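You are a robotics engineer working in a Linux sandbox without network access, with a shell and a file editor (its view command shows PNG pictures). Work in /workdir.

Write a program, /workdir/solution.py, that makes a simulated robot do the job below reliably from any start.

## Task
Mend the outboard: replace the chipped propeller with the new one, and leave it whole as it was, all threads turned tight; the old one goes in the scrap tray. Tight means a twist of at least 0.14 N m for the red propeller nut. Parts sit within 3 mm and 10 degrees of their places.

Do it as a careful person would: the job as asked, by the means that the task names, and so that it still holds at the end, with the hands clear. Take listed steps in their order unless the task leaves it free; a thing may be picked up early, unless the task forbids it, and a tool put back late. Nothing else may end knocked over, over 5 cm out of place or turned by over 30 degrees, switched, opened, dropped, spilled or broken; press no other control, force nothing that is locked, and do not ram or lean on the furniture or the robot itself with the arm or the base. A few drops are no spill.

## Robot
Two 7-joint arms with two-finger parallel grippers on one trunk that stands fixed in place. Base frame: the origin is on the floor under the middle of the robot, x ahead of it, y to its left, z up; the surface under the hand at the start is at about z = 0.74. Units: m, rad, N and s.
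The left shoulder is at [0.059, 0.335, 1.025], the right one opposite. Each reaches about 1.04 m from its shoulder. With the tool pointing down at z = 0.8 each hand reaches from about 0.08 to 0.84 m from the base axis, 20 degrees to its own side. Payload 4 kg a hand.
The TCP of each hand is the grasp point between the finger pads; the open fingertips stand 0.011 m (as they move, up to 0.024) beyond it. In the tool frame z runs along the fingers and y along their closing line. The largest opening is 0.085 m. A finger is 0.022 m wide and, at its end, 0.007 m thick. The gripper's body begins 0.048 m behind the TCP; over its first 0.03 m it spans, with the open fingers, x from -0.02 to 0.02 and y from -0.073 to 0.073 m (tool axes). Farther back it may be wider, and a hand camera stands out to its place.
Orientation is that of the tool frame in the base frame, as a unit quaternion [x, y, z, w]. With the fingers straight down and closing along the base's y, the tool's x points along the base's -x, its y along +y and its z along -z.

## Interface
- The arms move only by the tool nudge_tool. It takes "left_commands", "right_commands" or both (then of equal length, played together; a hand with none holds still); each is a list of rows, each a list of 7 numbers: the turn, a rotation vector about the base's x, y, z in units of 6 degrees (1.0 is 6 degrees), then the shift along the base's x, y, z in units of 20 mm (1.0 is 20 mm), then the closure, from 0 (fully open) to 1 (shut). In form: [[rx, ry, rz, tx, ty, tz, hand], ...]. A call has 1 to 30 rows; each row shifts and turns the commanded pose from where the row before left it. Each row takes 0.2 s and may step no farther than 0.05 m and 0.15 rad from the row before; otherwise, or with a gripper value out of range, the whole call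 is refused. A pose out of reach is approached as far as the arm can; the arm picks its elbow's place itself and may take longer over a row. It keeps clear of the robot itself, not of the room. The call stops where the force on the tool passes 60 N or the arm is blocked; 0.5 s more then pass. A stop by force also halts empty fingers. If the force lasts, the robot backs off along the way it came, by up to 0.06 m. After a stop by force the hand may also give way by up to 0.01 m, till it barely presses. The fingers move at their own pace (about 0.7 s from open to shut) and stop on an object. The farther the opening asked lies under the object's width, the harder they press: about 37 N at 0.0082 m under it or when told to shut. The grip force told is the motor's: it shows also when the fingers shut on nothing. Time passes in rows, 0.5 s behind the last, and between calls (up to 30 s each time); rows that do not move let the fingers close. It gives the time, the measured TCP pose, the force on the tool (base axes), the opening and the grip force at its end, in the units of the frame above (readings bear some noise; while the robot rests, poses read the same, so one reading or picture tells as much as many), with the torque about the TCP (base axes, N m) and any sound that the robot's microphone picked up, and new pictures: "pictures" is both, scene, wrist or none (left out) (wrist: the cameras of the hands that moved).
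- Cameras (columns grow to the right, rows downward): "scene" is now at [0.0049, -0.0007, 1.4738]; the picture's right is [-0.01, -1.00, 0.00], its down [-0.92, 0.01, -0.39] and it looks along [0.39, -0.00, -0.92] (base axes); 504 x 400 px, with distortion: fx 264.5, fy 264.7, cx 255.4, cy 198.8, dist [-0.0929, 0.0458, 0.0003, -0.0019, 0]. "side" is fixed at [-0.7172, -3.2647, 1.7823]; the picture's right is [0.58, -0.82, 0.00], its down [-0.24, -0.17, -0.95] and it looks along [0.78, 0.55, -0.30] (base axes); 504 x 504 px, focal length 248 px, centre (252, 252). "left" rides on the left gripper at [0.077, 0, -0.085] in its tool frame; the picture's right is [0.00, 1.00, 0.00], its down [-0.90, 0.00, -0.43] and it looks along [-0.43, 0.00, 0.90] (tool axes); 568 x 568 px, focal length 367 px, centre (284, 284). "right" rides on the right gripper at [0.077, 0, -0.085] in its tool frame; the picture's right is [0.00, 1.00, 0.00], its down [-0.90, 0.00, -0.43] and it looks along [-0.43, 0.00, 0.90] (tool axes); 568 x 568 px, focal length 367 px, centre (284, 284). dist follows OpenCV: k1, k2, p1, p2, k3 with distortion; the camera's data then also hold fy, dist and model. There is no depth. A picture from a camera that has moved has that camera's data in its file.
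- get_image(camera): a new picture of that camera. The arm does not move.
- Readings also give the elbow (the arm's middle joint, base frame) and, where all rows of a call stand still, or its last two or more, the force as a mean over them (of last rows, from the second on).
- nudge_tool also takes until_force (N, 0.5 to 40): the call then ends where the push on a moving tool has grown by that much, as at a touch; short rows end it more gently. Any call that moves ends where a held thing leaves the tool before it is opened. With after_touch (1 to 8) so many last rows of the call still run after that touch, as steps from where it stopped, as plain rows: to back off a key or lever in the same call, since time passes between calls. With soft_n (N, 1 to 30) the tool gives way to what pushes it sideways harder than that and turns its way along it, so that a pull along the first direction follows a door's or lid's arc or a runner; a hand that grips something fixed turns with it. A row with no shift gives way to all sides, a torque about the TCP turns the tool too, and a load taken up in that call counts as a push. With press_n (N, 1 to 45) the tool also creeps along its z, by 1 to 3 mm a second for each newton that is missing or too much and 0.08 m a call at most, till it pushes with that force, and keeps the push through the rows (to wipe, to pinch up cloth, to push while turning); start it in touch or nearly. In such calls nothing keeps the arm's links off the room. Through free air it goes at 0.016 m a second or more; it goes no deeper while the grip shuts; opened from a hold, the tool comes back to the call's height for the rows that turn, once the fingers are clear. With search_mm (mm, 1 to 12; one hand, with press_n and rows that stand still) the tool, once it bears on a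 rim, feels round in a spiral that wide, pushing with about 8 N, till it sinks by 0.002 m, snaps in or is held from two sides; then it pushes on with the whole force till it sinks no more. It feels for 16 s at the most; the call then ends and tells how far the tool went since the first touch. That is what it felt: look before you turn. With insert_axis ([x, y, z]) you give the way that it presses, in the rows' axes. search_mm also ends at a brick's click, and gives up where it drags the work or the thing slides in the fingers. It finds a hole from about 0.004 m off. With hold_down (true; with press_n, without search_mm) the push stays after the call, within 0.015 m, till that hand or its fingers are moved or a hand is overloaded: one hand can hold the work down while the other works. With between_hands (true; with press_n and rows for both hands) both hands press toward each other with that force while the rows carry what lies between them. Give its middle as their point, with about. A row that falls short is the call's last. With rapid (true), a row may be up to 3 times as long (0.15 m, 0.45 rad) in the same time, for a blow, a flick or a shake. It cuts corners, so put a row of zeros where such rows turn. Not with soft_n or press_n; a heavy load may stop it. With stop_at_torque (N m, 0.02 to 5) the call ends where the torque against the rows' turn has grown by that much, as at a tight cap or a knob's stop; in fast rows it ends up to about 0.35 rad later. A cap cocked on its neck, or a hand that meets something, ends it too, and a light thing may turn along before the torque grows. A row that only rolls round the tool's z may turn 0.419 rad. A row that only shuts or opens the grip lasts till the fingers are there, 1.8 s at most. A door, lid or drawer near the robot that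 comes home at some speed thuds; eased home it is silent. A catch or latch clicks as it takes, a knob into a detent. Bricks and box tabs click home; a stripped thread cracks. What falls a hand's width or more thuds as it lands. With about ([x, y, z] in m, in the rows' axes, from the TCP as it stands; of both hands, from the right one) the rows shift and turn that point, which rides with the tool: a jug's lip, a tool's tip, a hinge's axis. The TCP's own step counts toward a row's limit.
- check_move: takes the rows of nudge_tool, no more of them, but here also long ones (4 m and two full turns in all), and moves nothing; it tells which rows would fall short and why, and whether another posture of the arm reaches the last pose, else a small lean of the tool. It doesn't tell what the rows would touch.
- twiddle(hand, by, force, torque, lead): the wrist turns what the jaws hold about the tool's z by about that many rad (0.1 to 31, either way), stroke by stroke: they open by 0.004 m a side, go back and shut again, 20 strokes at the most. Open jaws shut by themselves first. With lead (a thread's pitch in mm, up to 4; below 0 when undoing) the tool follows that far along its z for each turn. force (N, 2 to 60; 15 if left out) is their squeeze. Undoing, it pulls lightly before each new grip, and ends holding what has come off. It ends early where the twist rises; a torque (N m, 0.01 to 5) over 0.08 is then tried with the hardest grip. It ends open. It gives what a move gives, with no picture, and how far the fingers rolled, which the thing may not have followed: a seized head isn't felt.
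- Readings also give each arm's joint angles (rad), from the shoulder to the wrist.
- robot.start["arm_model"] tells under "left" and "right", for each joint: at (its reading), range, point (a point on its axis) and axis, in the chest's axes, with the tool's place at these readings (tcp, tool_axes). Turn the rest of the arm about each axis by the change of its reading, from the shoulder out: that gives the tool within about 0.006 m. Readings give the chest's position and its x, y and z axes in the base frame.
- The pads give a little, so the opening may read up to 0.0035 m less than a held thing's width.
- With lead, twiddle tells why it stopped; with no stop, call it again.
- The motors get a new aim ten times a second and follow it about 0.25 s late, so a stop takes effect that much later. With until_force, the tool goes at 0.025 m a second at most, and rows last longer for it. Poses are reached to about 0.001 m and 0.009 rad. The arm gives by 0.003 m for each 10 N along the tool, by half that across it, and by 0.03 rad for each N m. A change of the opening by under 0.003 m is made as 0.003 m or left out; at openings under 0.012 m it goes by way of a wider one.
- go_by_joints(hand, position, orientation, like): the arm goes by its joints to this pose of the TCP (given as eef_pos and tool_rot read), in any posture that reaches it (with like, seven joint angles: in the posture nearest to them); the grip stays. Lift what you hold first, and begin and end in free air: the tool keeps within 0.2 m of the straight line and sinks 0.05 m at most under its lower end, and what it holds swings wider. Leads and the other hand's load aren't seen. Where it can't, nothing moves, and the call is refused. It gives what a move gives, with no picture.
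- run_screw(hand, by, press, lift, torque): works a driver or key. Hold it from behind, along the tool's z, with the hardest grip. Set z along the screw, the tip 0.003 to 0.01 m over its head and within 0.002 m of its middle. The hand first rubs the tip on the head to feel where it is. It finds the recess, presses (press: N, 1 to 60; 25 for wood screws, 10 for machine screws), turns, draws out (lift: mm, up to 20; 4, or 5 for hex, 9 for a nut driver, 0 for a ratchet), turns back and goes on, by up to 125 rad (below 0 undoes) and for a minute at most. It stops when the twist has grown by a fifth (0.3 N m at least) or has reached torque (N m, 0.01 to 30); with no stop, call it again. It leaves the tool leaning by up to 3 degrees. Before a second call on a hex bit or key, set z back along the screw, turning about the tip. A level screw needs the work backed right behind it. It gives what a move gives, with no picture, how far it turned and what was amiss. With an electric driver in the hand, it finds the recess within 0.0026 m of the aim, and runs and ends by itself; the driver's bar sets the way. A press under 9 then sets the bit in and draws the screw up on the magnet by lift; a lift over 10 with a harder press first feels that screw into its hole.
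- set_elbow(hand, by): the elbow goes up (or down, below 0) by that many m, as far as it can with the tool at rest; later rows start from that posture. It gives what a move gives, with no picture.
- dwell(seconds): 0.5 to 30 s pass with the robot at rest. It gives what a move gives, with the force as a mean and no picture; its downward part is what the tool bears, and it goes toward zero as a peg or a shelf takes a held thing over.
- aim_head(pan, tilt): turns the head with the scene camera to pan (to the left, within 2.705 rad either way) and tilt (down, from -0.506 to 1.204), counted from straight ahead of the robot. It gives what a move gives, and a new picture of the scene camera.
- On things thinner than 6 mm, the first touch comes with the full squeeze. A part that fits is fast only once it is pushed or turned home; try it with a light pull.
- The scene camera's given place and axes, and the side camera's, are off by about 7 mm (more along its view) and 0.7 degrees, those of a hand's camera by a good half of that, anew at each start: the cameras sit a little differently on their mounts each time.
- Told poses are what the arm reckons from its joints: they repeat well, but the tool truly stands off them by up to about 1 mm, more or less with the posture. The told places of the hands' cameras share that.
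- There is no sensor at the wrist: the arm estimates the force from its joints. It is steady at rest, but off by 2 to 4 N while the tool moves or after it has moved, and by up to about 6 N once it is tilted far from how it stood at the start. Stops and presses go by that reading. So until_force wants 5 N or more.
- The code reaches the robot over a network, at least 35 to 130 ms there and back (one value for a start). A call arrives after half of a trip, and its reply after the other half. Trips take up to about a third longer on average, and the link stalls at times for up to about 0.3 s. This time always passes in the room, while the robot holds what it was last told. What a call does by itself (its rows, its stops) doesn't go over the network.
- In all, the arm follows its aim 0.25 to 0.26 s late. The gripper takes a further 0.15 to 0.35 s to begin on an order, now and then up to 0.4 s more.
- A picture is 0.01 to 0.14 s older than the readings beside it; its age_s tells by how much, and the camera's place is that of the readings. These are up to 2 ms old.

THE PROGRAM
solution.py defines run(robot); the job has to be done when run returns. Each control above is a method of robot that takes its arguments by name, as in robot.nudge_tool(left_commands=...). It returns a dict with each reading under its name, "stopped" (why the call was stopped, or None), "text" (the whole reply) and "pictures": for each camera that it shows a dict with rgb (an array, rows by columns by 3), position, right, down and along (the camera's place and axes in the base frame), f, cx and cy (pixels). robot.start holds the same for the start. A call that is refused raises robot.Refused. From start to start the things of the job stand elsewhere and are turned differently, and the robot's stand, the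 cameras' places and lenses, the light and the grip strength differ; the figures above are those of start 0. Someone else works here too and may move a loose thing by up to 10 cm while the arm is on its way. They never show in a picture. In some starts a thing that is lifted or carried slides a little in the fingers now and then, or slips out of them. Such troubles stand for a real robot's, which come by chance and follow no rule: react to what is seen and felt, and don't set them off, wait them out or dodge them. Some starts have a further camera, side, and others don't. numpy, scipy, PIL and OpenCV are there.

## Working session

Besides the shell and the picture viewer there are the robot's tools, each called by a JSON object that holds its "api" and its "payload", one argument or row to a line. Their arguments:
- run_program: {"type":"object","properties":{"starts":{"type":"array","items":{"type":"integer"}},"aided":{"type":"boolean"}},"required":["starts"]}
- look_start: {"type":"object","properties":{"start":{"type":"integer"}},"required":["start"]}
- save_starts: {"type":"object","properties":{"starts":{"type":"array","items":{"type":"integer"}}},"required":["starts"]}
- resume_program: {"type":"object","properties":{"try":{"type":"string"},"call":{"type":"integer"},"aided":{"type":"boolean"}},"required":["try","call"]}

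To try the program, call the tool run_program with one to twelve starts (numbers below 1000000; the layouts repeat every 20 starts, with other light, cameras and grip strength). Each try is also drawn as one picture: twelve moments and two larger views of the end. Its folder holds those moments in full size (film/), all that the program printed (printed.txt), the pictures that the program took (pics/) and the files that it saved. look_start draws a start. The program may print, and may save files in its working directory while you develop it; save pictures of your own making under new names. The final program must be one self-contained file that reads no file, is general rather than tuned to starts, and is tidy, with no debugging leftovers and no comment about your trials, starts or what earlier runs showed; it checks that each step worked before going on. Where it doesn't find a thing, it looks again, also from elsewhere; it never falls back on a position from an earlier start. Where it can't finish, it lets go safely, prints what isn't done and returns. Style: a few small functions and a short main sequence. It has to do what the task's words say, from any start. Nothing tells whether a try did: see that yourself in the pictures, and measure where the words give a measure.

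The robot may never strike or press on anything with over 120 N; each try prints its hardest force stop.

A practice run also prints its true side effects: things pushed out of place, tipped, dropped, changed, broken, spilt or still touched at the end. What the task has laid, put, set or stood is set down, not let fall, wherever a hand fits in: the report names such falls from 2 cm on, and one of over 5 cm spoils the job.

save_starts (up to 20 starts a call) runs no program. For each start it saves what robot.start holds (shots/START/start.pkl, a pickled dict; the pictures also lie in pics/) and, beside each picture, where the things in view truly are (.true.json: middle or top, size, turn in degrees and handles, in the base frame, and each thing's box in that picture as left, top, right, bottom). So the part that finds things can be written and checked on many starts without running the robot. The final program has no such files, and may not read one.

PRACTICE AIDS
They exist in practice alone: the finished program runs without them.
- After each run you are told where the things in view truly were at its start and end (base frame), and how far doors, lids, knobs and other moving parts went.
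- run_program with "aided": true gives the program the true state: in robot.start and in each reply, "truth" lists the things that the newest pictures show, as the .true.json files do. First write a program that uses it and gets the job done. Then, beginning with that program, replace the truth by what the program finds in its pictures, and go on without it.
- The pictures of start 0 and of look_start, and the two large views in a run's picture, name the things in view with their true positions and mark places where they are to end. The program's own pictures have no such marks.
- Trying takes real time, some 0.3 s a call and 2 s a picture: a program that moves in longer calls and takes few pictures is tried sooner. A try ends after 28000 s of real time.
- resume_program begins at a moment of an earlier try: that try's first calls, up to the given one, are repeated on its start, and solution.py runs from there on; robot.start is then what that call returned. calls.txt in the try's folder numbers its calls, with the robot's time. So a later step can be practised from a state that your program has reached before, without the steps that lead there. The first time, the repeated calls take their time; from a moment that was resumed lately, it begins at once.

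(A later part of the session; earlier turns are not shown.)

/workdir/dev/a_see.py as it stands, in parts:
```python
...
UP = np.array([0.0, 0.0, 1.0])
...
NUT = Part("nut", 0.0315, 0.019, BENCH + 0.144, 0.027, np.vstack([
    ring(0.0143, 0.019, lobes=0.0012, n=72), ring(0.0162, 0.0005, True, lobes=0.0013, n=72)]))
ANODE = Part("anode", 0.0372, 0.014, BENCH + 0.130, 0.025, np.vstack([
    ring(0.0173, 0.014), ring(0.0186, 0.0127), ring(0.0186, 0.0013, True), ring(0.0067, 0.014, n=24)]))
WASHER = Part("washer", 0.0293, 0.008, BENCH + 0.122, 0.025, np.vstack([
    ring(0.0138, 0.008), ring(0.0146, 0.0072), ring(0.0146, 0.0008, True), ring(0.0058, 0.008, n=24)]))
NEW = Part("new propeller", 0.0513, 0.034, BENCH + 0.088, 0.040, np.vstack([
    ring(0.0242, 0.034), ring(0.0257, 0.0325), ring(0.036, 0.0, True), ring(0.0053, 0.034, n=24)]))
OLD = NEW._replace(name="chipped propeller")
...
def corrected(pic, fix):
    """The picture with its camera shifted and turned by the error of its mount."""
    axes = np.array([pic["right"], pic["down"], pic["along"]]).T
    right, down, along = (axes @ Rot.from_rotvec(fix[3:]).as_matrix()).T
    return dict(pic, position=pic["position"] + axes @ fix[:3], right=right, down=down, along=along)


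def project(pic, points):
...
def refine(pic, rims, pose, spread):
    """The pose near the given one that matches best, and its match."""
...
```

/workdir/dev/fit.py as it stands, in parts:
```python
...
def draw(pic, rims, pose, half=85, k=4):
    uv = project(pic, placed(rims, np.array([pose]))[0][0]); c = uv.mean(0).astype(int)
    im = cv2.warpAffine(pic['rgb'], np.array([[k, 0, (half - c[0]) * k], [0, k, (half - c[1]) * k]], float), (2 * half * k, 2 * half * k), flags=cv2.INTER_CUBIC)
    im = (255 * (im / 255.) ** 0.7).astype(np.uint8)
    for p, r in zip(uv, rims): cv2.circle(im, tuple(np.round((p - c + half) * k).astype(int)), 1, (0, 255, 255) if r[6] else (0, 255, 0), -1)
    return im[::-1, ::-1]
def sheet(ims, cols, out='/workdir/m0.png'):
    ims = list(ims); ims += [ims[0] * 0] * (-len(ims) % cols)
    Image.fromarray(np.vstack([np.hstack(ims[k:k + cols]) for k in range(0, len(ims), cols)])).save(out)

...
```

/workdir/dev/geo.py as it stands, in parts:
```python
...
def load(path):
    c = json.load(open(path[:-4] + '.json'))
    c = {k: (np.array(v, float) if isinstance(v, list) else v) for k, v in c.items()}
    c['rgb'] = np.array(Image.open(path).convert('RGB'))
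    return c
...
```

```bash
cd /workdir; tail -n +55 runs/011_start6/log.txt | python3 -c "
import sys,re
for l in sys.stdin:
    l=l.rstrip()
    if ' look ' in l:
        continue
    print(l.replace('nudge_t ','').replace(\"{'until_force': 6}\",'UF')[:210])
"
```

```text
#42 t73 r  [0.4235, -0.0029, 0.9346] [ 0.2  0.2 -0.5] F [-1.4, -1.3, 1.0] w 0.0504 0.2 E 1.3871
#43 t74 r  [0.4229, -0.0033, 0.9355] [ 0.2 -0.3  0.1] F [-0.5, -1.0, 1.9] w 0.0504 0.1 E 1.389
#44 t75 r  [0.4227, -0.0033, 0.9342] [-0.3  0.2 -0. ] F [-0.4, -0.8, 1.3] w 0.0504 0.0 E 1.388
#45 t76 r  [0.4224, -0.003, 0.9353] [ 0.  -0.2  0. ] F [-1.0, -0.2, 2.2] w 0.0504 0.0 E 1.3891
#46 t79 r UF [0.4231, -0.0029, 0.9104] [ 0.  -0.1  0. ] F [-1.4, -0.8, 1.3] w 0.0504 0.0 E 1.3821
#47 t81 r  [0.4229, -0.0045, 0.911] [-0.1 -0.1 -0.2] F [-0.1, -3.0, 3.5] w 0.0316 37.0 E 1.3829
#48 t154 twiddle r {'by': -25, 'force': 30, 'lead': -1.5, 'torque': 0.6} [0.4228, -0.0046, 0.9146] [70.   0.   0.2] F [0.9, -1.0, 1.6] w 0.0472 0.0 E 1.3141  ['fingers rolled: -13.788', 'strokes: 5']
#49 t226 twiddle r {'by': -25, 'force': 30, 'lead': -1.5, 'torque': 0.6} [0.4227, -0.0046, 0.9182] [69.9 -0.2 -0.4] F [-0.6, -2.1, 1.5] w 0.0472 0.1 E 1.318  ['fingers rolled: -12.566', 'strokes: 5']
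#50 t297 twiddle r {'by': -25, 'force': 30, 'lead': -1.5, 'torque': 0.6} [0.4224, -0.0055, 0.9266] [70.7 -0.1 -0.3] F [-0.3, -0.2, 1.3] w 0.0316 36.8 E 1.3121 STOP it has come off its thread and is still held [
#51 t298 r  [0.4223, -0.0056, 0.9373] [70.7 -0.1 -0.3] F [-0.8, -1.8, 0.7] w 0.0316 37.3 E 1.316
   true [-0.8 -0.3 29.3]
   held nut [ 0.5  1.5 27. ] [73.4  5.5  0.2] 0.42
#53 t301 r  [0.2979, -0.1338, 0.9357] [ 0.1  0.1 -0.1] F [-0.2, -2.3, 0.2] w 0.0316 36.4 E 1.425
   true [-1.2 -0.1 28.7]
   held nut [ 0.4  0.9 27. ] [-0.4  4.7 -3.4] 0.4
#55 t304 r  [0.2976, -0.1324, 0.782] [ 0.2  0.1 -0.1] F [-1.4, -1.6, 0.3] w 0.0316 37.3 E 1.3658
   true [-0.5 -0.5 29. ]
   held nut [ 0.6  0.4 27. ] [-1.7  4.3 -5.1] 0.35
#57 t306 r UF [0.2981, -0.1328, 0.7692] [ 0.1  0.2 -0.1] F [-0.2, -0.7, 2.6] w 0.0316 36.9 E 1.3589 STOP stopped in row 9 (right hand): the force on the tool changed by as much as was asked; the commanded pose 
#58 t308 r  [0.2981, -0.1329, 0.7692] [ 0.1  0.2 -0.1] F [0.0, -0.5, 1.8] w 0.0512 0.0 E 1.3589
#59 t311 r  [0.2979, -0.1324, 0.9497] [ 0.1  0.1 -0.1] F [0.2, -0.6, 1.2] w 0.0512 0.0 E 1.4271
#61 t313 r  [0.4236, -0.0028, 0.9502] [ 0.1 -0.1  0.2] F [-0.3, -1.0, 1.1] w 0.0512 0.1 E 1.3538
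#62 t317 r  [0.4226, -0.0037, 0.925] [-90.3  -0.1  -0.1] F [-0.8, -0.7, 1.3] w 0.0512 0.1 E 1.376
#64 t319 r  [0.4224, -0.0029, 0.9251] [-44.7  -0.1   0. ] F [-0.5, -2.1, 2.2] w 0.0512 0.1 E 1.365
#66 t322 r  [0.4229, -0.0029, 0.9254] [-0.2 -0.2  0. ] F [-0.3, -0.2, 1.3] w 0.0512 0.1 E 1.3488
#68 t322 r  [0.4231, -0.003, 0.9244] [0.2 0.3 0. ] F [-0.7, -1.1, 1.9] w 0.0592 0.1 E 1.3471
#69 t323 r  [0.4226, -0.0028, 0.9259] [-0.1 -0.1  0. ] F [-0.9, -0.7, 1.8] w 0.0592 0.0 E 1.349
#70 t324 r  [0.4228, -0.0028, 0.9244] [-0.2 -0.1  0. ] F [-1.5, 0.4, 1.1] w 0.0592 0.1 E 1.348
#71 t325 r  [0.4233, -0.0031, 0.9247] [ 0.3 -0.1 -0. ] F [-1.5, -2.3, 2.8] w 0.0592 0.0 E 1.3481
#73 t329 r UF [0.4233, -0.0037, 0.8951] [ 0.3 -0.1 -0. ] F [-1.4, -0.3, 1.6] w 0.0592 0.1 E 1.3391
#74 t331 r  [0.4233, -0.0041, 0.895] [ 0.3 -0.1 -0.1] F [-1.1, -1.9, 1.4] w 0.0372 36.6 E 1.3391
   true [ 0.3  0.2 25. ]
   held anode [-2.5  1.4 25. ] [ 0.3 -6.  -0.1] 0.4
#76 t333 r  [0.4232, -0.0039, 0.9341] [0.3 0.  0. ] F [0.3, -1.0, -0.7] w 0.0372 37.0 E 1.351
   true [ 0.2 -0.1 25.1]
   held anode [-2.6  1.9 25. ] [ 0.3 -5.5  1.8] 0.38
#78 t336 r  [0.2981, -0.2229, 0.9344] [-0.1  0.1  0.1] F [0.2, -0.8, -0.2] w 0.0372 37.0 E 1.4359
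   true [ 0.  -0.2 25.4]
   held anode [-2.4  1.5 25. ] [-0.1 -5.7  0.8] 0.45
#80 t339 r  [0.2975, -0.2233, 0.7792] [-0.1  0.1  0.1] F [-0.4, -1.3, -0.1] w 0.0372 37.0 E 1.38
   true [ 0.5  0.2 25.2]
   held anode [-3.1  1.7 25. ] [-0.1 -5.9  0.9] 0.43
#82 t342 r UF [0.298, -0.2229, 0.7648] [-0.1  0.1 -0.1] F [-0.4, -1.7, 1.3] w 0.0372 36.5 E 1.3719 STOP stopped in row 10 (right hand): the force on the tool changed by as much as was asked; the commanded pose 
#83 t343 r  [0.298, -0.2229, 0.7648] [-0.1  0.1 -0.1] F [-0.1, -1.5, 1.1] w 0.0576 0.1 E 1.3719
#84 t346 r  [0.2979, -0.2232, 0.9505] [-0.1  0.1 -0. ] F [-0.2, -1.3, 2.4] w 0.0576 0.0 E 1.4392
#86 t349 r  [0.4231, -0.0026, 0.9496] [-0.1  0.1 -0.1] F [-0.6, -1.4, 0.9] w 0.0576 0.1 E 1.3529
#87 t350 r  [0.4223, -0.0035, 0.917] [-0.1  0.1 -0.1] F [-0.9, -1.8, 1.8] w 0.0516 0.0 E 1.343
#88 t351 r  [0.4233, -0.0037, 0.9172] [ 0.5 -0.3 -0.1] F [0.0, -1.5, 1.0] w 0.0516 0.1 E 1.3439
#89 t352 r  [0.4234, -0.0025, 0.9171] [-0.1  0.1  0.5] F [-1.3, -1.9, 2.8] w 0.0516 0.0 E 1.3431
#90 t353 r  [0.4229, -0.003, 0.9172] [-0.1  0.1 -0. ] F [0.5, -1.6, 2.3] w 0.0516 0.1 E 1.3429
#92 t357 r UF [0.4227, -0.0028, 0.8865] [-0.1  0.1 -0.1] F [0.7, -1.2, 2.0] w 0.0516 0.1 E 1.3329
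#93 t358 r  [0.4228, -0.0039, 0.8862] [-0.1  0.1 -0.2] F [-0.2, -3.2, 1.3] w 0.0292 37.0 E 1.3329
   true [-0.2 -0.  24.2]
   held washer [-3.5  1.1 25. ] [ -0.1 -10.8  -2.9] 0.4
#95 t361 r  [0.4225, -0.0033, 0.9346] [-0.1  0.1 -0.1] F [-0.7, -0.9, 0.5] w 0.0292 36.7 E 1.349
   true [-0.5  0.4 24.6]
   held washer [-2.6  0.8 25. ] [-0.1 -6.4 -2.5] 0.48
#97 t365 r  [0.2975, -0.3128, 0.9334] [-0.1  0.1 -0.1] F [-1.2, -0.4, 0.6] w 0.0292 36.9 E 1.4338
   true [-0.5 -0.2 24.4]
   held washer [-3.5  2.9 25. ] [-0.1 -7.7  4.6] 0.46
#99 t368 r  [0.2982, -0.313, 0.7799] [-0.2 -0.2 -0.1] F [-0.8, -1.2, 1.4] w 0.0292 36.5 E 1.3808
   true [-0.7  0.1 24.9]
   held washer [-3.3  2.2 25. ] [-0.2 -7.  -0.8] 0.4
#101 t371 r UF [0.2987, -0.3135, 0.7643] [-0.2 -0.2 -0.1] F [-1.5, -0.7, 2.0] w 0.0292 36.9 E 1.373 STOP stopped in row 10 (right hand): the force on the tool changed by as much as was asked; the commanded pose
#102 t372 r  [0.2987, -0.3135, 0.7643] [-0.2 -0.2 -0.1] F [-1.3, -0.6, 1.7] w 0.0496 0.0 E 1.373
#103 t375 r  [0.2986, -0.3127, 0.9503] [-0.2 -0.2 -0.1] F [-0.2, -0.7, -0.3] w 0.0496 0.1 E 1.4292
#105 t379 r  [0.4229, -0.0028, 0.9498] [-89.7  -0.2  -0.1] F [0.8, -2.1, 2.2] w 0.0496 0.1 E 1.3841
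#106 t380 r  [0.4228, -0.0041, 0.8978] [-90.2   0.2  -0.2] F [-0.9, -1.9, 2.0] w 0.0736 0.1 E 1.3708
#107 t381 r  [0.4229, -0.0025, 0.8982] [-90.2   0.2   0.3] F [-0.3, -1.2, 2.1] w 0.0736 0.1 E 1.3721
#108 t382 r  [0.4229, -0.0031, 0.8984] [-89.8  -0.1  -0.2] F [0.4, -2.6, 1.1] w 0.0736 0.1 E 1.371
#110 t386 r UF [0.4231, -0.0035, 0.8676] [-89.8  -0.1  -0.2] F [0.4, -0.9, 1.3] w 0.0736 0.0 E 1.361
#111 t388 r  [0.4229, -0.0035, 0.8675] [-89.8  -0.1  -0.2] F [0.5, -1.8, 3.3] w 0.0508 35.9 E 1.36
   true [-1.4  0.3 39.5]
   held chipped propeller [-6.7  0.5 40. ] [-89.8  -2.7  -0.7] 0.27
#113 t392 r  [0.4232, -0.003, 0.9494] [-89.8  -0.1  -0.2] F [-1.0, -1.8, -0.5] w 0.0508 37.0 E 1.384
   true [-1.9 -0.  39.4]
   held chipped propeller [-6.4  0.4 40. ] [-89.8  -4.5  -0.2] 0.37
#115 t395 r  [0.4225, -0.2659, 0.9489] [-89.8  -0.2   0.2] F [-1.7, -1.1, 0.4] w 0.0508 36.8 E 1.4291
   true [-1.   0.4 39.9]
   held chipped propeller [-6.7  0.7 40. ] [-89.8  -5.1   0.8] 0.35
#117 t398 r  [0.4231, -0.2643, 0.7974] [-89.8  -0.1   0.2] F [0.2, 0.1, 0.2] w 0.0508 36.7 E 1.3792
   true [-1.6 -0.3 39.4]
   held chipped propeller [-7.1  0.8 40. ] [-89.8  -5.2   0.6] 0.35
#119 t401 r UF [0.4229, -0.2642, 0.7837] [-89.8  -0.1   0.1] F [-1.0, -1.8, 1.5] w 0.0508 36.8 E 1.3718 STOP stopped in row 10 (right hand): the force on the tool changed by as much as was asked; the commanded 
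#120 t402 r  [0.4229, -0.2642, 0.7837] [-89.8  -0.1   0.1] F [-0.7, -2.0, 0.9] w 0.0716 0.0 E 1.3718
#121 t405 r  [0.4231, -0.2649, 0.95] [-89.8  -0.1   0.1] F [-1.6, -1.0, 1.7] w 0.0716 0.1 E 1.429
#123 t406 r  [0.423, -0.2646, 0.9596] [-89.8  -0.1   0.1] F [0.5, -2.2, 0.8] w 0.0716 0.1 E 1.431
#124 t408 r  [0.4206, -0.3531, 0.9904] [-28.7  -0.2   0.1] F [0.0, -2.2, 1.5] w 0.0716 0.2 E 1.4349
#125 t410 l  [0.4532, 0.247, 0.9495] [-0.1 -0.1  0.1] F [-0.8, -2.1, 0.8] w 0.0852 0.0 E 1.253
#127 t413 l  [0.5488, 0.2988, 0.8612] [59.  -0.1  0.1] F [2.2, -1.9, -1.9] w 0.0852 0.1 E 1.2311
   seen [0.1 0.6 2.9] 0.56
#129 t415 l  [0.5487, 0.2997, 0.8091] [59.  -0.1  0.1] F [1.1, 0.3, -1.1] w 0.0732 0.1 E 1.204
#130 t416 l  [0.5497, 0.2997, 0.8104] [59.  -0.1  0.1] F [0.6, -0.9, -0.4] w 0.0732 0.1 E 1.205
#131 t416 l  [0.5487, 0.2998, 0.8103] [59.   0.4 -0. ] F [-0.3, -0.5, -0.1] w 0.0732 0.0 E 1.204
#133 t420 l UF [0.5487, 0.2989, 0.7793] [59.   0.4 -0. ] F [1.4, -0.6, -0.7] w 0.0732 0.1 E 1.1861
#134 t422 l  [0.5486, 0.2989, 0.7794] [58.9  0.5 -0.1] F [1.5, -0.6, -0.7] w 0.0512 37.1 E 1.1861
   true [-0.6 -0.2 39.4]
   held new propeller [-4.8 -0.5 40. ] [58.9 -2.7 -0.7] 0.44
#136 t426 l  [0.5488, 0.2998, 0.9496] [58.9  0.5 -0.1] F [0.8, 0.0, -3.9] w 0.0512 36.2 E 1.2681
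   true [-0.6  0.  39.6]
   held new propeller [-4.3  0.1 40. ] [58.9 -2.4  0.4] 0.44
#138 t430 l  [0.4235, -0.0053, 0.9484] [89.9  0.1 -0.2] F [1.4, -0.7, -1.5] w 0.0512 36.3 E 1.3111
#139 t430 l  [0.4238, -0.0046, 0.9394] [90.4 -0.3  0.3] F [3.8, -1.8, -1.1] w 0.0512 36.6 E 1.3057
   true [-0.4 -0.4 40.4]
   held new propeller [-5.5 -1.2 40. ] [90.4 -4.8  0.1] 0.55
#141 t432 l  [0.4224, -0.01, 0.9373] [89.8  0.2 -0.2] F [1.5, -0.7, -2.4] w 0.0512 36.2 E 1.3061
#142 t434 l UF [0.4225, -0.0101, 0.9331] [89.8  0.2 -0.2] F [0.2, -0.5, -2.9] w 0.0512 36.2 E 1.3051 STOP stopped in row 5 (left hand): the force on the tool changed by as much as was asked; the commanded pose 
   above seat 0.06510000000000005
   true [-0.2 -0.4 40.1]
   held new propeller [-4.8 -0.3 40. ] [89.8 -4.   0.3] 0.57
#144 t435 l  [0.4225, -0.0101, 0.9331] [89.8  0.2 -0.2] F [0.4, -0.7, -3.1] w 0.0724 0.0 E 1.3051
#145 t436 l  [0.4225, -0.01, 0.9498] [89.8  0.2 -0.2] F [0.1, 0.4, -1.4] w 0.0724 0.2 E 1.3119
#147 t437 l  [0.4225, -0.0098, 0.96] [89.8  0.2 -0.2] F [1.0, -2.1, -1.4] w 0.0724 0.0 E 1.3159
#148 t441 l  [0.4205, 0.3453, 0.9897] [28.8 -0.1  0.1] F [2.3, -0.4, -0.5] w 0.0724 0.2 E 1.2681
#149 t444 r  [0.297, -0.3131, 0.9498] [-0.2 -0.2 -0.3] F [0.3, -1.5, 2.5] w 0.0716 0.0 E 1.4062
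#151 t446 r  [0.2999, -0.3135, 0.8601] [0.2 0.5 0.2] F [0.7, -2.0, 1.5] w 0.0716 0.0 E 1.392
   seen [-1.8  0.6  5.5] 0.5
#153 t448 r  [0.2969, -0.3141, 0.7952] [ 0.1 -0.1  0.2] F [-0.2, -0.4, 1.0] w 0.0516 0.0 E 1.369
#154 t449 r  [0.2971, -0.3141, 0.7954] [ 0.1 -0.1 -0.3] F [-0.6, -1.6, 0.8] w 0.0516 0.1 E 1.3701
#155 t450 r  [0.2974, -0.3127, 0.7942] [-0.3 -0.1  0.2] F [-0.4, -2.1, 2.8] w 0.0516 0.1 E 1.3689
#156 t451 r  [0.2973, -0.3133, 0.7949] [ 0.1  0.2 -0.1] F [0.0, -0.8, 1.3] w 0.0516 0.0 E 1.3689
#158 t454 r UF [0.2969, -0.3134, 0.7654] [ 0.1  0.2 -0.1] F [-0.3, 1.2, 1.2] w 0.0516 0.0 E 1.352
#159 t456 r  [0.2969, -0.3134, 0.7654] [ 0.1  0.2 -0.1] F [-0.6, 0.7, 1.3] w 0.0292 36.4 E 1.352
   true [-2.2  0.4 25.4]
   held washer [-4.3  2.  25. ] [ 0.1 -7.7  0. ] 0.44
#161 t459 r  [0.2975, -0.3138, 0.9344] [ 0.1  0.2 -0.1] F [-0.2, -2.0, 1.8] w 0.0292 36.8 E 1.411
   true [-2.6 -0.2 25.4]
   held washer [-4.   2.2 25. ] [ 0.1 -6.3 -0.7] 0.47
#163 t463 r  [0.4226, -0.0024, 0.9333] [ 0.1  0.2 -0.1] F [-0.3, -1.3, 1.9] w 0.0292 36.6 E 1.3389
#164 t464 r  [0.4227, -0.0033, 0.9245] [ 0.1 -0.3 -0.1] F [-0.4, -1.0, 1.1] w 0.0292 37.2 E 1.338
   true [-2.1  0.3 25.5]
   held washer [-4.6  1.  25. ] [ 0.1 -7.5 -2.3] 0.48
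#166 t465 r  [0.4184, -0.0042, 0.9229] [-0.2  0.   0.2] F [0.7, -2.2, 1.4] w 0.0292 36.8 E 1.3388
#167 t466 r  [0.4183, -0.0041, 0.9228] [-0.2  0.   0.2] F [0.7, -2.2, 1.4] w 0.0292 36.6 E 1.3388
#168 t467 r  [0.4184, -0.0042, 0.9214] [ 0.3  0.1 -0.3] F [-0.2, -2.1, 0.7] w 0.0292 36.8 E 1.337
#169 t468 r  [0.418, -0.0043, 0.9231] [-0.2  0.   0.2] F [-1.0, -1.7, 1.7] w 0.0292 37.2 E 1.3389
#170 t469 r  [0.4178, -0.0041, 0.9225] [ 0.1  0.1 -0.1] F [-0.5, -2.0, 1.4] w 0.0292 36.6 E 1.3379
#171 t471 r UF [0.4188, -0.0046, 0.9174] [ 0.  -0.3 -0.1] F [2.2, -1.5, 2.1] w 0.0292 36.6 E 1.3379 STOP stopped in row 6 (right hand): the force on the tool changed by as much as was asked; the commanded pose 
   above seat 0.030399999999999983
   true [-2.  -0.3 25.4]
   held washer [-4.8  1.5 25. ] [ 0.  -7.8 -0.2] 0.47
#173 t472 r  [0.4178, -0.0044, 0.9168] [-0.   0.2 -0.1] F [1.2, -0.3, 1.3] w 0.0444 0.0 E 1.336
#174 t474 r  [0.4175, -0.004, 0.9501] [0.  0.1 0. ] F [-0.6, -2.1, 1.7] w 0.0444 0.1 E 1.3468
#176 t477 r  [0.2981, -0.2228, 0.9503] [-0.   0.1 -0.1] F [0.3, -1.4, 2.0] w 0.0444 0.0 E 1.4289
#178 t478 r  [0.298, -0.2233, 0.86] [-0.1 -0.1 -0.2] F [0.3, -0.6, 1.6] w 0.0444 0.1 E 1.407
   seen [-3.   0.3  6.8] 0.55
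#180 t480 r  [0.2947, -0.2223, 0.7945] [ 0.2 -0.   0.1] F [0.3, -2.9, 1.2] w 0.0596 0.0 E 1.3811
#181 t481 r  [0.295, -0.2225, 0.7948] [ 0.2 -0.   0.1] F [0.4, -2.9, 1.3] w 0.0596 0.1 E 1.3811
#183 t485 r UF [0.2951, -0.2227, 0.7652] [ 0.3 -0.   0.1] F [0.0, -0.9, 1.7] w 0.0596 0.1 E 1.3661
#184 t486 r  [0.2952, -0.2228, 0.7653] [ 0.1 -0.   0.1] F [0.0, -0.5, 1.3] w 0.0372 36.6 E 1.3669
   true [-2.8 -0.3 25.3]
   held anode [-5.2  1.8 25. ] [ 0.1 -5.4  2.1] 0.44
#186 t490 r  [0.2952, -0.2227, 0.9347] [ 0.1 -0.   0.1] F [-0.2, -1.0, 1.0] w 0.0372 36.5 E 1.4279
   true [-2.8 -0.4 25.7]
   held anode [-4.8  1.5 25. ] [ 0.1 -5.6  1.1] 0.46
#188 t493 r  [0.423, -0.003, 0.9332] [ 0.1 -0.   0.1] F [1.2, -2.0, 1.1] w 0.0372 36.6 E 1.3429
#189 t494 r  [0.4225, -0.003, 0.9242] [ 0.1 -0.   0.1] F [-0.2, -1.7, 0.2] w 0.0372 37.3 E 1.341
   true [-2.5 -0.1 25.2]
   held anode [-5.   0.7 25. ] [ 0.1 -5.1 -1.4] 0.42
#191 t495 r  [0.4181, -0.0041, 0.922] [-0.3  0.   0.1] F [0.4, -1.2, 0.3] w 0.0372 37.2 E 1.3419
#192 t496 r  [0.4181, -0.004, 0.9218] [ 0.1  0.  -0.5] F [1.6, -2.4, 0.3] w 0.0372 36.7 E 1.341
#193 t497 r  [0.4181, -0.0041, 0.9226] [ 0.1 -0.   0.1] F [-1.5, -0.9, 0.4] w 0.0372 36.8 E 1.342
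#194 t498 r  [0.418, -0.0031, 0.9223] [ 0.1 -0.   0.1] F [0.6, -1.8, 1.0] w 0.0372 36.8 E 1.3421
#195 t499 r  [0.4176, -0.0043, 0.9221] [-0.5  0.   0.1] F [-0.8, -2.2, 1.2] w 0.0372 36.5 E 1.3421
#196 t501 r UF [0.4195, -0.0048, 0.9165] [-0.5 -0.3  0.1] F [2.1, -0.6, -0.3] w 0.0372 36.8 E 1.3408 STOP stopped in row 6 (right hand): the force on the tool changed by as much as was asked; the commanded pose
   above seat 0.021499999999999964
   true [-2.3 -0.2 25.5]
   held anode [-5.3  1.  25. ] [-0.5 -5.4  1. ] 0.42
#198 t502 r  [0.4175, -0.0046, 0.9178] [-0.5 -0.3  0.1] F [-0.7, -1.2, 1.2] w 0.0524 0.1 E 1.3418
#199 t504 r  [0.4174, -0.0044, 0.9498] [-0.5 -0.5  0.1] F [-1.0, -1.4, 1.8] w 0.0524 0.0 E 1.352
#201 t506 r  [0.2977, -0.1332, 0.9492] [0.1 0.3 0.1] F [-0.5, -1.0, 1.1] w 0.0524 0.1 E 1.422
#203 t508 r  [0.299, -0.1326, 0.8605] [-0.   0.1 -0.1] F [0.2, -1.6, 1.4] w 0.0524 0.0 E 1.3948
   seen [ 2.6  0.5 -5.1] 0.56
#205 t509 r  [0.2989, -0.1335, 0.7969] [0.  0.1 0. ] F [-0.3, -1.1, 0.6] w 0.0524 0.0 E 1.3678
#207 t513 r UF [0.2994, -0.1338, 0.7662] [-0.   0.1 -0.1] F [-0.9, -1.4, 2.0] w 0.0524 0.1 E 1.3528
#208 t514 r  [0.2989, -0.1338, 0.7669] [-0.   0.1 -0.1] F [-0.7, -0.8, 2.4] w 0.0316 37.1 E 1.3531
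   true [-0.2 -0.1 26.9]
   held nut [ 0.2  1.5 27. ] [ 2.4  4.6 -0.2] 0.51
#210 t518 r  [0.2998, -0.1335, 0.9361] [-0.   0.2 -0.1] F [1.2, -1.9, 1.3] w 0.0316 37.3 E 1.4181
   true [-0.3 -0.4 27.1]
   held nut [ 0.1  2.4 27. ] [4.2 3.6 1.5] 0.56
#212 t520 r  [0.4228, -0.0028, 0.936] [ 0.  -0.3 -0.1] F [-0.3, -1.5, 2.1] w 0.0316 36.4 E 1.346
#213 t521 r  [0.422, -0.0037, 0.9257] [ 0.  -0.3 -0.1] F [1.0, -1.5, 1.6] w 0.0316 37.1 E 1.3441
   true [ 0.2 -0.2 26.7]
   held nut [-0.1  1.1 27. ] [ 1.1  3.4 -2.4] 0.51
#215 t522 r  [0.4226, -0.0022, 0.9236] [-0.   0.2 -0.1] F [0.4, -2.4, 1.7] w 0.0316 36.7 E 1.341
#216 t523 r  [0.4236, -0.0036, 0.9234] [0.  0.2 0.5] F [0.0, -1.1, 2.6] w 0.0316 37.2 E 1.3409
#217 t524 r  [0.4224, -0.0034, 0.9246] [ 0.  -0.3 -0.1] F [-0.7, -1.5, 1.2] w 0.0316 36.8 E 1.3429
#218 t525 r  [0.4232, -0.0024, 0.9236] [-0.   0.2 -0.1] F [-0.3, -1.8, 1.9] w 0.0316 36.8 E 1.341
#219 t526 r  [0.4232, -0.0034, 0.9236] [-0.   0.2 -0.1] F [-1.4, -1.3, 1.4] w 0.0316 36.6 E 1.3409
#220 t527 r UF [0.4228, -0.0044, 0.9212] [-0.   0.2 -0.9] F [0.6, -1.9, 1.8] w 0.0316 36.8 E 1.34 STOP stopped in row 3 (right hand): the force on the tool changed by as much as was asked; the commanded pose no
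   above seat 0.010199999999999987
   true [-0.3 -0.1 28.2]
   held nut [ 0.   0.3 27. ] [-0.4  3.4 -4.4] 0.48
#222 t595 twiddle r {'by': 25, 'force': 20, 'lead': 1.5, 'torque': 0.25} [0.423, -0.0051, 0.9185] [49.5 -0.4  0.6] F [1.4, -3.1, 1.8] w 0.0472 0.0 E 1.3792  ['fingers rolled: 17.977', 'strokes: 6']
#224 t659 twiddle r {'by': 25, 'force': 20, 'lead': 1.5, 'torque': 0.25} [0.4235, -0.0047, 0.9169] [19.3 -0.5  0.1] F [-0.5, -2.8, 1.8] w 0.0472 0.1 E 1.3559  ['fingers rolled: 13.09', 'strokes: 5']
#226 t711 twiddle r {'by': 25, 'force': 20, 'lead': 1.5, 'torque': 0.25} [0.4232, -0.0049, 0.916] [176.4   0.3  -0.4] F [-0.5, -1.5, 1.8] w 0.0464 0.0 E 1.386 STOP the twist at the wrist rose to the torque aske
#228 t712 r  [0.4229, -0.0048, 0.9501] [176.6   0.4  -0.4] F [-0.6, -1.8, -0.3] w 0.0604 0.1 E 1.395
#230 t713 r  [0.4229, -0.0053, 0.9603] [176.4   0.3  -0.4] F [-0.8, -2.5, 1.3] w 0.0604 0.1 E 1.3972
#231 t719 r  [0.4211, -0.3534, 0.9898] [-29.   -0.1  -0.3] F [-0.1, -0.6, 1.9] w 0.0604 0.0 E 1.437
```

View /workdir/runs/011_start6/film.png

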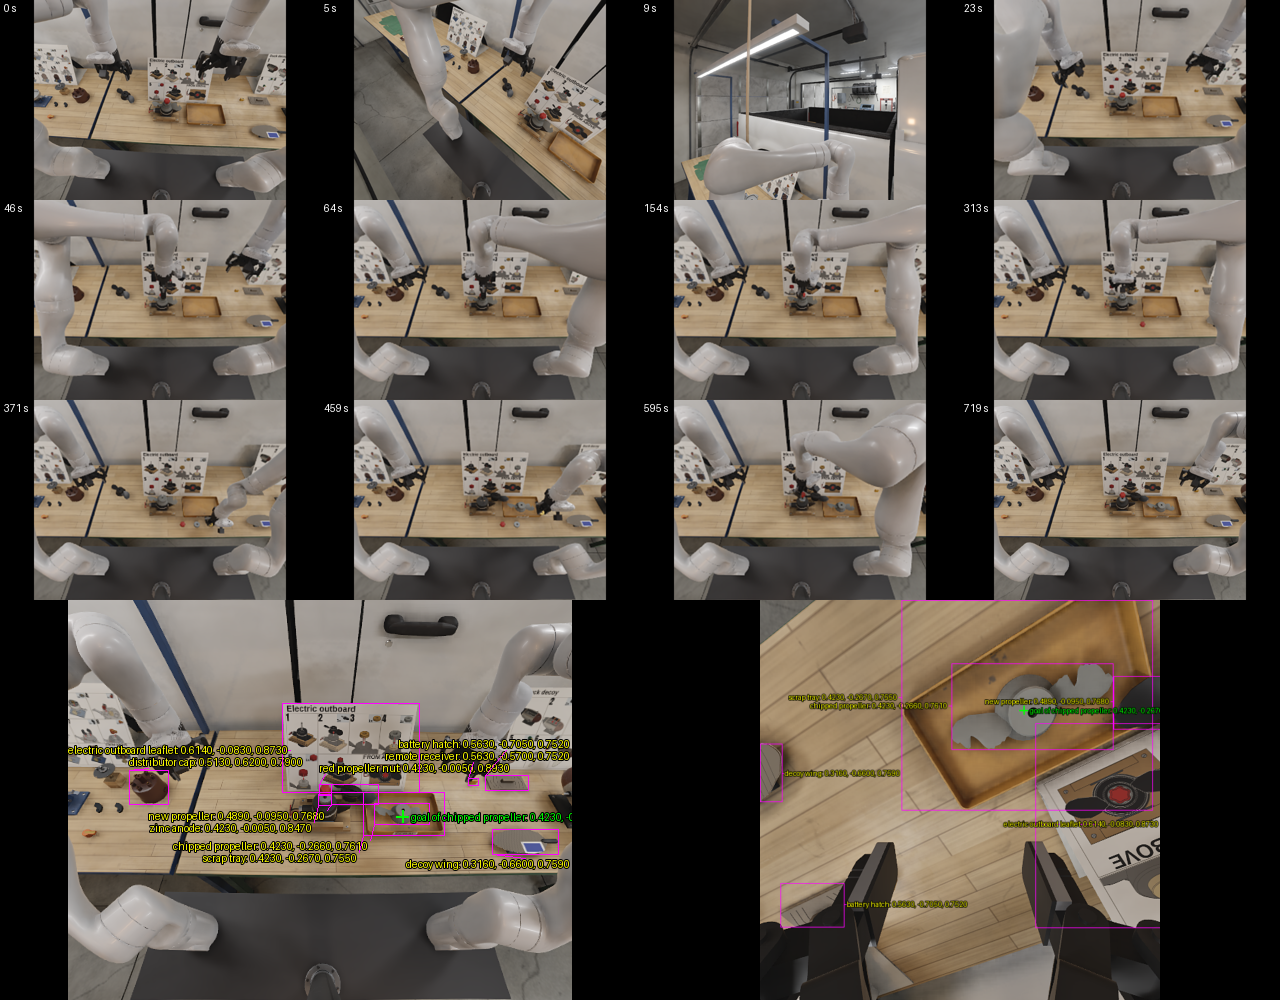

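```bash
cd /workdir/dev; cat > data.py <<'E'
import sys; sys.path.insert(0,'/workdir/dev')
import json,glob,re,numpy as np
from geo import load
def looks(run):
    run=glob.glob(f'/workdir/runs/{run}*')[0]
    files=sorted((f for f in glob.glob(run+'/pics/*.png') if re.search(r'_(left|right)\.png',f) and '/000_' not in f),key=lambda f:int(f.split('/')[-1].split('_')[0]))
    L=[l for l in open(run+'/log.txt') if ' look ' in l]
    out=[]
    for f,l in zip(files,L):
        T={t[0]:(np.array(t[1]),t[2],t[3]) for t in json.loads(l.split('TRUTH')[1])}
        p=load(f); p['T']=T; p['n']=int(l.split()[0][1:]); p['hand']=f.split('_')[-1][:-4]; p['file']=f
        out.append(p)
    return out
E
cat > ba.py <<'E'
from data import *
from a_see import *
from fit import draw,sheet
K={'propnut':NUT,'zincano':ANODE,'thruwas':WASHER,'chippro':OLD,'newpro':NEW}
L=looks('011')
print(L[0].keys())
for p in L: print(p['n'],p['hand'][0],p['file'][-14:],p['position'].round(3),{k:v[0].tolist() for k,v in p['T'].items() if k in K and np.linalg.norm(v[0]-p['position'])<0.25})
E
python3 ba.py | cut -c1-230
```

```text
dict_keys(['position', 'right', 'down', 'along', 'f', 'cx', 'cy', 'age_s', 'rgb', 'T', 'n', 'hand', 'file'])
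20 l s/024_left.png [ 0.316 -0.006  1.064] {'zincano': [0.423, -0.005, 0.877], 'propnut': [0.423, -0.005, 0.893], 'chippro': [0.423, -0.005, 0.845]}
22 l s/027_left.png [ 0.393 -0.083  1.065] {'zincano': [0.423, -0.005, 0.877], 'propnut': [0.423, -0.005, 0.893], 'chippro': [0.423, -0.005, 0.845]}
24 l s/029_left.png [ 0.422 -0.082  1.005] {'zincano': [0.423, -0.005, 0.877], 'propnut': [0.423, -0.005, 0.893], 'chippro': [0.423, -0.005, 0.845]}
26 l s/031_left.png [ 0.368 -0.061  1.004] {'zincano': [0.423, -0.005, 0.877], 'propnut': [0.423, -0.005, 0.893], 'chippro': [0.423, -0.005, 0.845]}
28 l s/034_left.png [ 0.345 -0.005  1.004] {'zincano': [0.423, -0.005, 0.877], 'propnut': [0.423, -0.005, 0.893], 'chippro': [0.423, -0.005, 0.845]}
32 r /039_right.png [ 0.314 -0.005  1.065] {'zincano': [0.423, -0.005, 0.877], 'propnut': [0.423, -0.005, 0.893], 'chippro': [0.423, -0.005, 0.845]}
34 r /042_right.png [0.392 0.071 1.065] {'zincano': [0.423, -0.005, 0.877], 'propnut': [0.423, -0.005, 0.893], 'chippro': [0.423, -0.005, 0.845]}
36 r /044_right.png [0.422 0.072 1.005] {'zincano': [0.423, -0.005, 0.877], 'propnut': [0.423, -0.005, 0.893], 'chippro': [0.423, -0.005, 0.845]}
38 r /046_right.png [0.367 0.049 1.006] {'zincano': [0.423, -0.005, 0.877], 'propnut': [0.423, -0.005, 0.893], 'chippro': [0.423, -0.005, 0.845]}
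40 r /049_right.png [ 0.345 -0.006  1.005] {'zincano': [0.423, -0.005, 0.877], 'propnut': [0.423, -0.005, 0.893], 'chippro': [0.423, -0.005, 0.845]}
52 r /065_right.png [ 0.396 -0.077  1.022] {'zincano': [0.423, -0.005, 0.877], 'propnut': [0.423, -0.005, 0.918], 'chippro': [0.423, -0.005, 0.845]}
54 r /067_right.png [ 0.221 -0.133  1.021] {'propnut': [0.299, -0.134, 0.916]}
56 r /069_right.png [ 0.221 -0.132  0.867] {'zincano': [0.423, -0.005, 0.877], 'propnut': [0.298, -0.133, 0.763], 'chippro': [0.423, -0.005, 0.845]}
60 r /073_right.png [ 0.221 -0.132  1.035] {}
63 r /077_right.png [0.422 0.074 1.01 ] {'zincano': [0.423, -0.005, 0.877], 'chippro': [0.423, -0.005, 0.845]}
65 r /079_right.png [0.367 0.052 1.01 ] {'zincano': [0.423, -0.005, 0.877], 'chippro': [0.423, -0.005, 0.845]}
67 r /081_right.png [ 0.346 -0.002  1.01 ] {'zincano': [0.423, -0.005, 0.877], 'chippro': [0.423, -0.005, 0.845]}
72 r /086_right.png [ 0.346 -0.003  1.01 ] {'zincano': [0.423, -0.005, 0.877], 'chippro': [0.423, -0.005, 0.845]}
75 r /090_right.png [ 0.346 -0.004  0.98 ] {'thruwas': [0.423, -0.005, 0.866], 'zincano': [0.423, -0.004, 0.877], 'chippro': [0.423, -0.005, 0.845]}
77 r /092_right.png [ 0.346 -0.004  1.019] {'thruwas': [0.423, -0.005, 0.866], 'zincano': [0.423, -0.004, 0.916], 'chippro': [0.423, -0.005, 0.845]}
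79 r /094_right.png [ 0.221 -0.222  1.019] {'zincano': [0.298, -0.223, 0.916]}
81 r /096_right.png [ 0.221 -0.222  0.865] {'zincano': [0.297, -0.223, 0.762], 'propnut': [0.299, -0.133, 0.749]}
85 r /100_right.png [ 0.221 -0.223  1.036] {}
91 r /107_right.png [ 0.346 -0.002  1.002] {'thruwas': [0.423, -0.005, 0.866], 'chippro': [0.423, -0.005, 0.845]}
94 r /110_right.png [ 0.346 -0.002  0.971] {'thruwas': [0.423, -0.004, 0.866], 'chippro': [0.423, -0.005, 0.845]}
96 r /112_right.png [ 0.346 -0.002  1.019] {'thruwas': [0.423, -0.003, 0.914], 'chippro': [0.423, -0.005, 0.845]}
98 r /114_right.png [ 0.221 -0.312  1.019] {'thruwas': [0.298, -0.313, 0.913]}
100 r /116_right.png [ 0.221 -0.312  0.864] {'thruwas': [0.299, -0.313, 0.76], 'zincano': [0.298, -0.223, 0.747], 'propnut': [0.299, -0.133, 0.749]}
104 r /121_right.png [ 0.221 -0.312  1.035] {}
109 r /126_right.png [0.422 0.075 0.983] {'chippro': [0.423, -0.005, 0.845]}
112 r /129_right.png [0.423 0.074 0.952] {'chippro': [0.423, -0.005, 0.845]}
114 r /132_right.png [0.423 0.075 1.034] {'chippro': [0.423, -0.005, 0.927]}
116 r /134_right.png [ 0.422 -0.188  1.034] {'chippro': [0.423, -0.267, 0.927]}
118 r /136_right.png [ 0.422 -0.187  0.882] {'thruwas': [0.299, -0.314, 0.744], 'zincano': [0.298, -0.223, 0.747], 'propnut': [0.299, -0.133, 0.749], 'chippro': [0.423, -0.266, 0.775]}
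122 r /140_right.png [ 0.422 -0.187  1.035] {}
126 l s/144_left.png [0.377 0.248 1.034] {}
128 l s/147_left.png [0.51  0.234 0.946] {'newpro': [0.549, 0.299, 0.757]}
132 l s/151_left.png [0.51  0.235 0.895] {'newpro': [0.549, 0.299, 0.757]}
135 l s/154_left.png [0.51  0.234 0.864] {'newpro': [0.549, 0.299, 0.757]}
137 l s/156_left.png [0.51  0.235 1.035] {'newpro': [0.549, 0.3, 0.927]}
140 l s/159_left.png [ 0.426 -0.081  1.024] {'newpro': [0.424, -0.004, 0.917]}
143 l s/162_left.png [ 0.422 -0.086  1.018] {'newpro': [0.423, -0.01, 0.91]}
146 l s/166_left.png [ 0.423 -0.086  1.034] {}
150 r /170_right.png [ 0.22  -0.312  1.034] {}
152 r /172_right.png [ 0.223 -0.313  0.946] {'thruwas': [0.299, -0.314, 0.744], 'zincano': [0.298, -0.223, 0.747]}
157 r /177_right.png [ 0.221 -0.313  0.88 ] {'thruwas': [0.299, -0.314, 0.744], 'zincano': [0.298, -0.223, 0.747], 'propnut': [0.299, -0.133, 0.749], 'chippro': [0.423, -0.266, 0.761]}
160 r /180_right.png [ 0.22  -0.312  0.85 ] {'thruwas': [0.299, -0.313, 0.744], 'zincano': [0.298, -0.223, 0.747], 'propnut': [0.299, -0.133, 0.749], 'chippro': [0.423, -0.266, 0.761]}
162 r /183_right.png [ 0.221 -0.313  1.019] {'thruwas': [0.3, -0.314, 0.913]}
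165 r /186_right.png [ 0.345 -0.002  1.01 ] {'thruwas': [0.425, -0.003, 0.904]}
172 r /193_right.png [ 0.341 -0.004  1.002] {'thruwas': [0.421, -0.005, 0.896]}
175 r /196_right.png [ 0.341 -0.003  1.035] {'thruwas': [0.423, -0.005, 0.836]}
177 r /198_right.png [ 0.221 -0.222  1.035] {}
179 r /200_right.png [ 0.221 -0.222  0.945] {'zincano': [0.298, -0.223, 0.747], 'propnut': [0.299, -0.133, 0.749]}
182 r /203_right.png [ 0.218 -0.222  0.88 ] {'zincano': [0.298, -0.223, 0.747], 'propnut': [0.299, -0.133, 0.749], 'chippro': [0.423, -0.266, 0.761]}
185 r /207_right.png [ 0.218 -0.222  0.85 ] {'zincano': [0.298, -0.223, 0.747], 'propnut': [0.299, -0.133, 0.749], 'chippro': [0.423, -0.266, 0.761]}
187 r /209_right.png [ 0.218 -0.222  1.02 ] {'zincano': [0.298, -0.223, 0.916]}
190 r /212_right.png [ 0.346 -0.003  1.009] {'thruwas': [0.423, -0.005, 0.836], 'zincano': [0.425, -0.003, 0.906]}
197 r /219_right.png [ 0.342 -0.004  1.001] {'thruwas': [0.423, -0.005, 0.836], 'zincano': [0.422, -0.005, 0.898]}
200 r /222_right.png [ 0.34  -0.003  1.034] {'zincano': [0.423, -0.005, 0.847]}
202 r /224_right.png [ 0.221 -0.133  1.035] {}
204 r /226_right.png [ 0.222 -0.132  0.945] {'propnut': [0.299, -0.133, 0.749]}
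206 r /228_right.png [ 0.222 -0.133  0.882] {'zincano': [0.423, -0.005, 0.847], 'propnut': [0.299, -0.133, 0.749]}
209 r /232_right.png [ 0.222 -0.133  0.852] {'zincano': [0.423, -0.005, 0.847], 'propnut': [0.299, -0.134, 0.749]}
211 r /234_right.png [ 0.223 -0.133  1.021] {'propnut': [0.3, -0.134, 0.918]}
214 r /237_right.png [ 0.344 -0.003  1.01 ] {'zincano': [0.423, -0.005, 0.847], 'propnut': [0.422, -0.004, 0.908]}
221 r /244_right.png [ 0.346 -0.002  1.007] {'zincano': [0.423, -0.005, 0.847], 'propnut': [0.423, -0.005, 0.902]}
223 r /247_right.png [ 0.373 -0.064  1.003] {'zincano': [0.423, -0.005, 0.847], 'propnut': [0.423, -0.005, 0.898]}
225 r /250_right.png [ 0.35  -0.03   1.001] {'zincano': [0.423, -0.005, 0.847], 'propnut': [0.423, -0.005, 0.895]}
227 r /253_right.png [ 0.499 -0.009  1.002] {'newpro': [0.489, -0.095, 0.768], 'zincano': [0.423, -0.005, 0.847], 'propnut': [0.423, -0.005, 0.893]}
229 r /255_right.png [ 0.499 -0.009  1.036] {'zincano': [0.423, -0.005, 0.847], 'propnut': [0.423, -0.005, 0.893]}
```

```bash
cd /workdir/dev; cat > ba.py <<'E'
from data import *
from a_see import *
from fit import draw,sheet
import pickle
np.set_printoptions(suppress=True,linewidth=200)
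K={'propnut':NUT,'zincano':ANODE,'thruwas':WASHER,'chippro':OLD,'newpro':NEW}
L={p['n']:p for p in looks('011')}
use={'propnut':[32,34,36,38,40,52,54,56,204,206,209,211,214,227,229],'zincano':[63,65,67,72,75,77,79,81,179,182,185,187,190],'thruwas':[91,94,96,98,100,152,157,160,162,165],'chippro':[109,112,114,116,118]}
obs=[]
for k,ns in use.items():
    part=K[k]
    for n in ns:
        p=L[n]; c,yaw,_=p['T'][k]; t=c-UP*part.height/2
        if k=='propnut' and abs(t[2]-0.884)<0.002: t[2]=0.884
        if abs(t[2]-0.74)<0.002: t[2]=0.74
        q=corrected(p,np.array([1,-2,0,-5,-3,-5])/1000)
        r=max((refine(q,part.rims,np.r_[t+d*(t-p['position'])/np.linalg.norm(t-p['position']),np.radians(yaw+90),0,0],[0.002,0.002,0.002,0.05*(part is NUT),0,0]) for d in (-0.006,0,0.006)),key=lambda r:r[1])
        top=r[0][:3]+UP*part.height
        obs.append((k,n,p,project(q,top),np.linalg.norm(top-q['position']),t+UP*part.height,r[1],draw(q,part.rims,r[0],60,2)))
def res(v): return np.concatenate([(project(corrected(p,v),t)-px)*d/367*1000 for k,n,p,px,d,t,s,_ in obs])
b=least_squares(res,np.zeros(6),x_scale=0.01,loss='soft_l1',f_scale=0.5); print('fix',(b.x*1000).round(1))
for (k,n,p,px,d,t,s,_),e in zip(obs,b.fun.reshape(-1,2)):
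    D=np.linalg.norm(t-corrected(p,b.x)['position']); print(k,n,e.round(1),'range',round(D*1000),'apparent-true',round((d-D)*1000,1),round(100*(d/D-1),1),'%',round(s,2))
sheet([o[-1] for o in obs[::2]],6)
E
python3 ba.py
```

```text
fix [  1.1  -5.3   0.6 -22.4  -7.4  15.4]
propnut 32 [-0.  -0.1] range 196 apparent-true 14.5 7.4 % 0.58
propnut 34 [0.  0.1] range 181 apparent-true 7.8 4.3 % 0.51
propnut 36 [1.1 1.2] range 128 apparent-true 9.1 7.1 % 0.54
propnut 38 [0.2 1.1] range 129 apparent-true 8.7 6.7 % 0.55
propnut 40 [-0.4  0.3] range 129 apparent-true 8.3 6.4 % 0.46
propnut 52 [-0.5 -0. ] range 123 apparent-true 8.5 6.9 % 0.56
propnut 54 [-0.3  0.2] range 124 apparent-true 8.4 6.8 % 0.52
propnut 56 [-0.8  0.3] range 123 apparent-true 10.6 8.6 % 0.52
propnut 204 [-0.1 -0.2] range 201 apparent-true 6.5 3.2 % 0.57
propnut 206 [-0.4  0.5] range 145 apparent-true 9.0 6.2 % 0.44
propnut 209 [-0.2  0.5] range 122 apparent-true 9.3 7.7 % 0.53
propnut 211 [-1.1  0.3] range 122 apparent-true 4.3 3.5 % 0.52
propnut 214 [-0.7  0.6] range 122 apparent-true 8.4 6.9 % 0.57
propnut 227 [ 1.5 -0.6] range 125 apparent-true 6.4 5.1 % 0.52
propnut 229 [ 1.2 -0.7] range 153 apparent-true 5.8 3.8 % 0.5
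zincano 63 [1.1 0.2] range 149 apparent-true -6.9 -4.7 % 0.57
zincano 65 [0.3 0.2] range 149 apparent-true -7.4 -4.9 % 0.55
zincano 67 [-0.2  0.2] range 148 apparent-true -6.9 -4.7 % 0.5
zincano 72 [-0.4  0.1] range 148 apparent-true -6.8 -4.6 % 0.49
zincano 75 [ 0.1 -0.1] range 124 apparent-true -5.5 -4.5 % 0.56
zincano 77 [-0.4 -0.4] range 124 apparent-true -6.3 -5.1 % 0.53
zincano 79 [-0.2 -0.4] range 124 apparent-true -6.7 -5.4 % 0.6
zincano 81 [ 0.1 -0.2] range 123 apparent-true -5.3 -4.3 % 0.56
zincano 179 [0.1 0.3] range 205 apparent-true -6.5 -3.2 % 0.55
zincano 182 [ 0.1 -0.1] range 149 apparent-true -6.4 -4.3 % 0.51
zincano 185 [-0.  -0.1] range 126 apparent-true -5.5 -4.4 % 0.51
zincano 187 [-0.3 -0.2] range 126 apparent-true -6.9 -5.4 % 0.6
zincano 190 [ 0.2 -0.4] range 125 apparent-true -5.5 -4.4 % 0.56
thruwas 91 [-0.3  0.5] range 153 apparent-true -9.5 -6.2 % 0.53
thruwas 94 [-0.1 -0.3] range 128 apparent-true -6.6 -5.2 % 0.53
thruwas 96 [ 0.5 -0.1] range 128 apparent-true -6.8 -5.3 % 0.58
thruwas 98 [-0.3 -0.6] range 128 apparent-true -8.0 -6.2 % 0.61
thruwas 100 [-0.1  0.2] range 128 apparent-true -7.1 -5.6 % 0.53
thruwas 152 [-0.1 -0.2] range 211 apparent-true -11.2 -5.3 % 0.54
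thruwas 157 [-0.4 -0.4] range 154 apparent-true -8.9 -5.8 % 0.56
thruwas 160 [ 0.1 -0.2] range 130 apparent-true -7.4 -5.7 % 0.53
thruwas 162 [-0.7 -0.1] range 130 apparent-true -7.3 -5.6 % 0.58
thruwas 165 [ 0.  -0.3] range 130 apparent-true -7.5 -5.8 % 0.59
chippro 109 [1.3 0.2] range 145 apparent-true -5.8 -4.0 % 0.37
chippro 112 [ 1.  -0.1] range 121 apparent-true -5.3 -4.3 % 0.34
chippro 114 [ 1. -0.] range 121 apparent-true -5.1 -4.2 % 0.49
chippro 116 [ 1.6 -0.1] range 120 apparent-true -4.1 -3.4 % 0.49
chippro 118 [ 0.9 -0.3] range 121 apparent-true -4.8 -4.0 % 0.48
```

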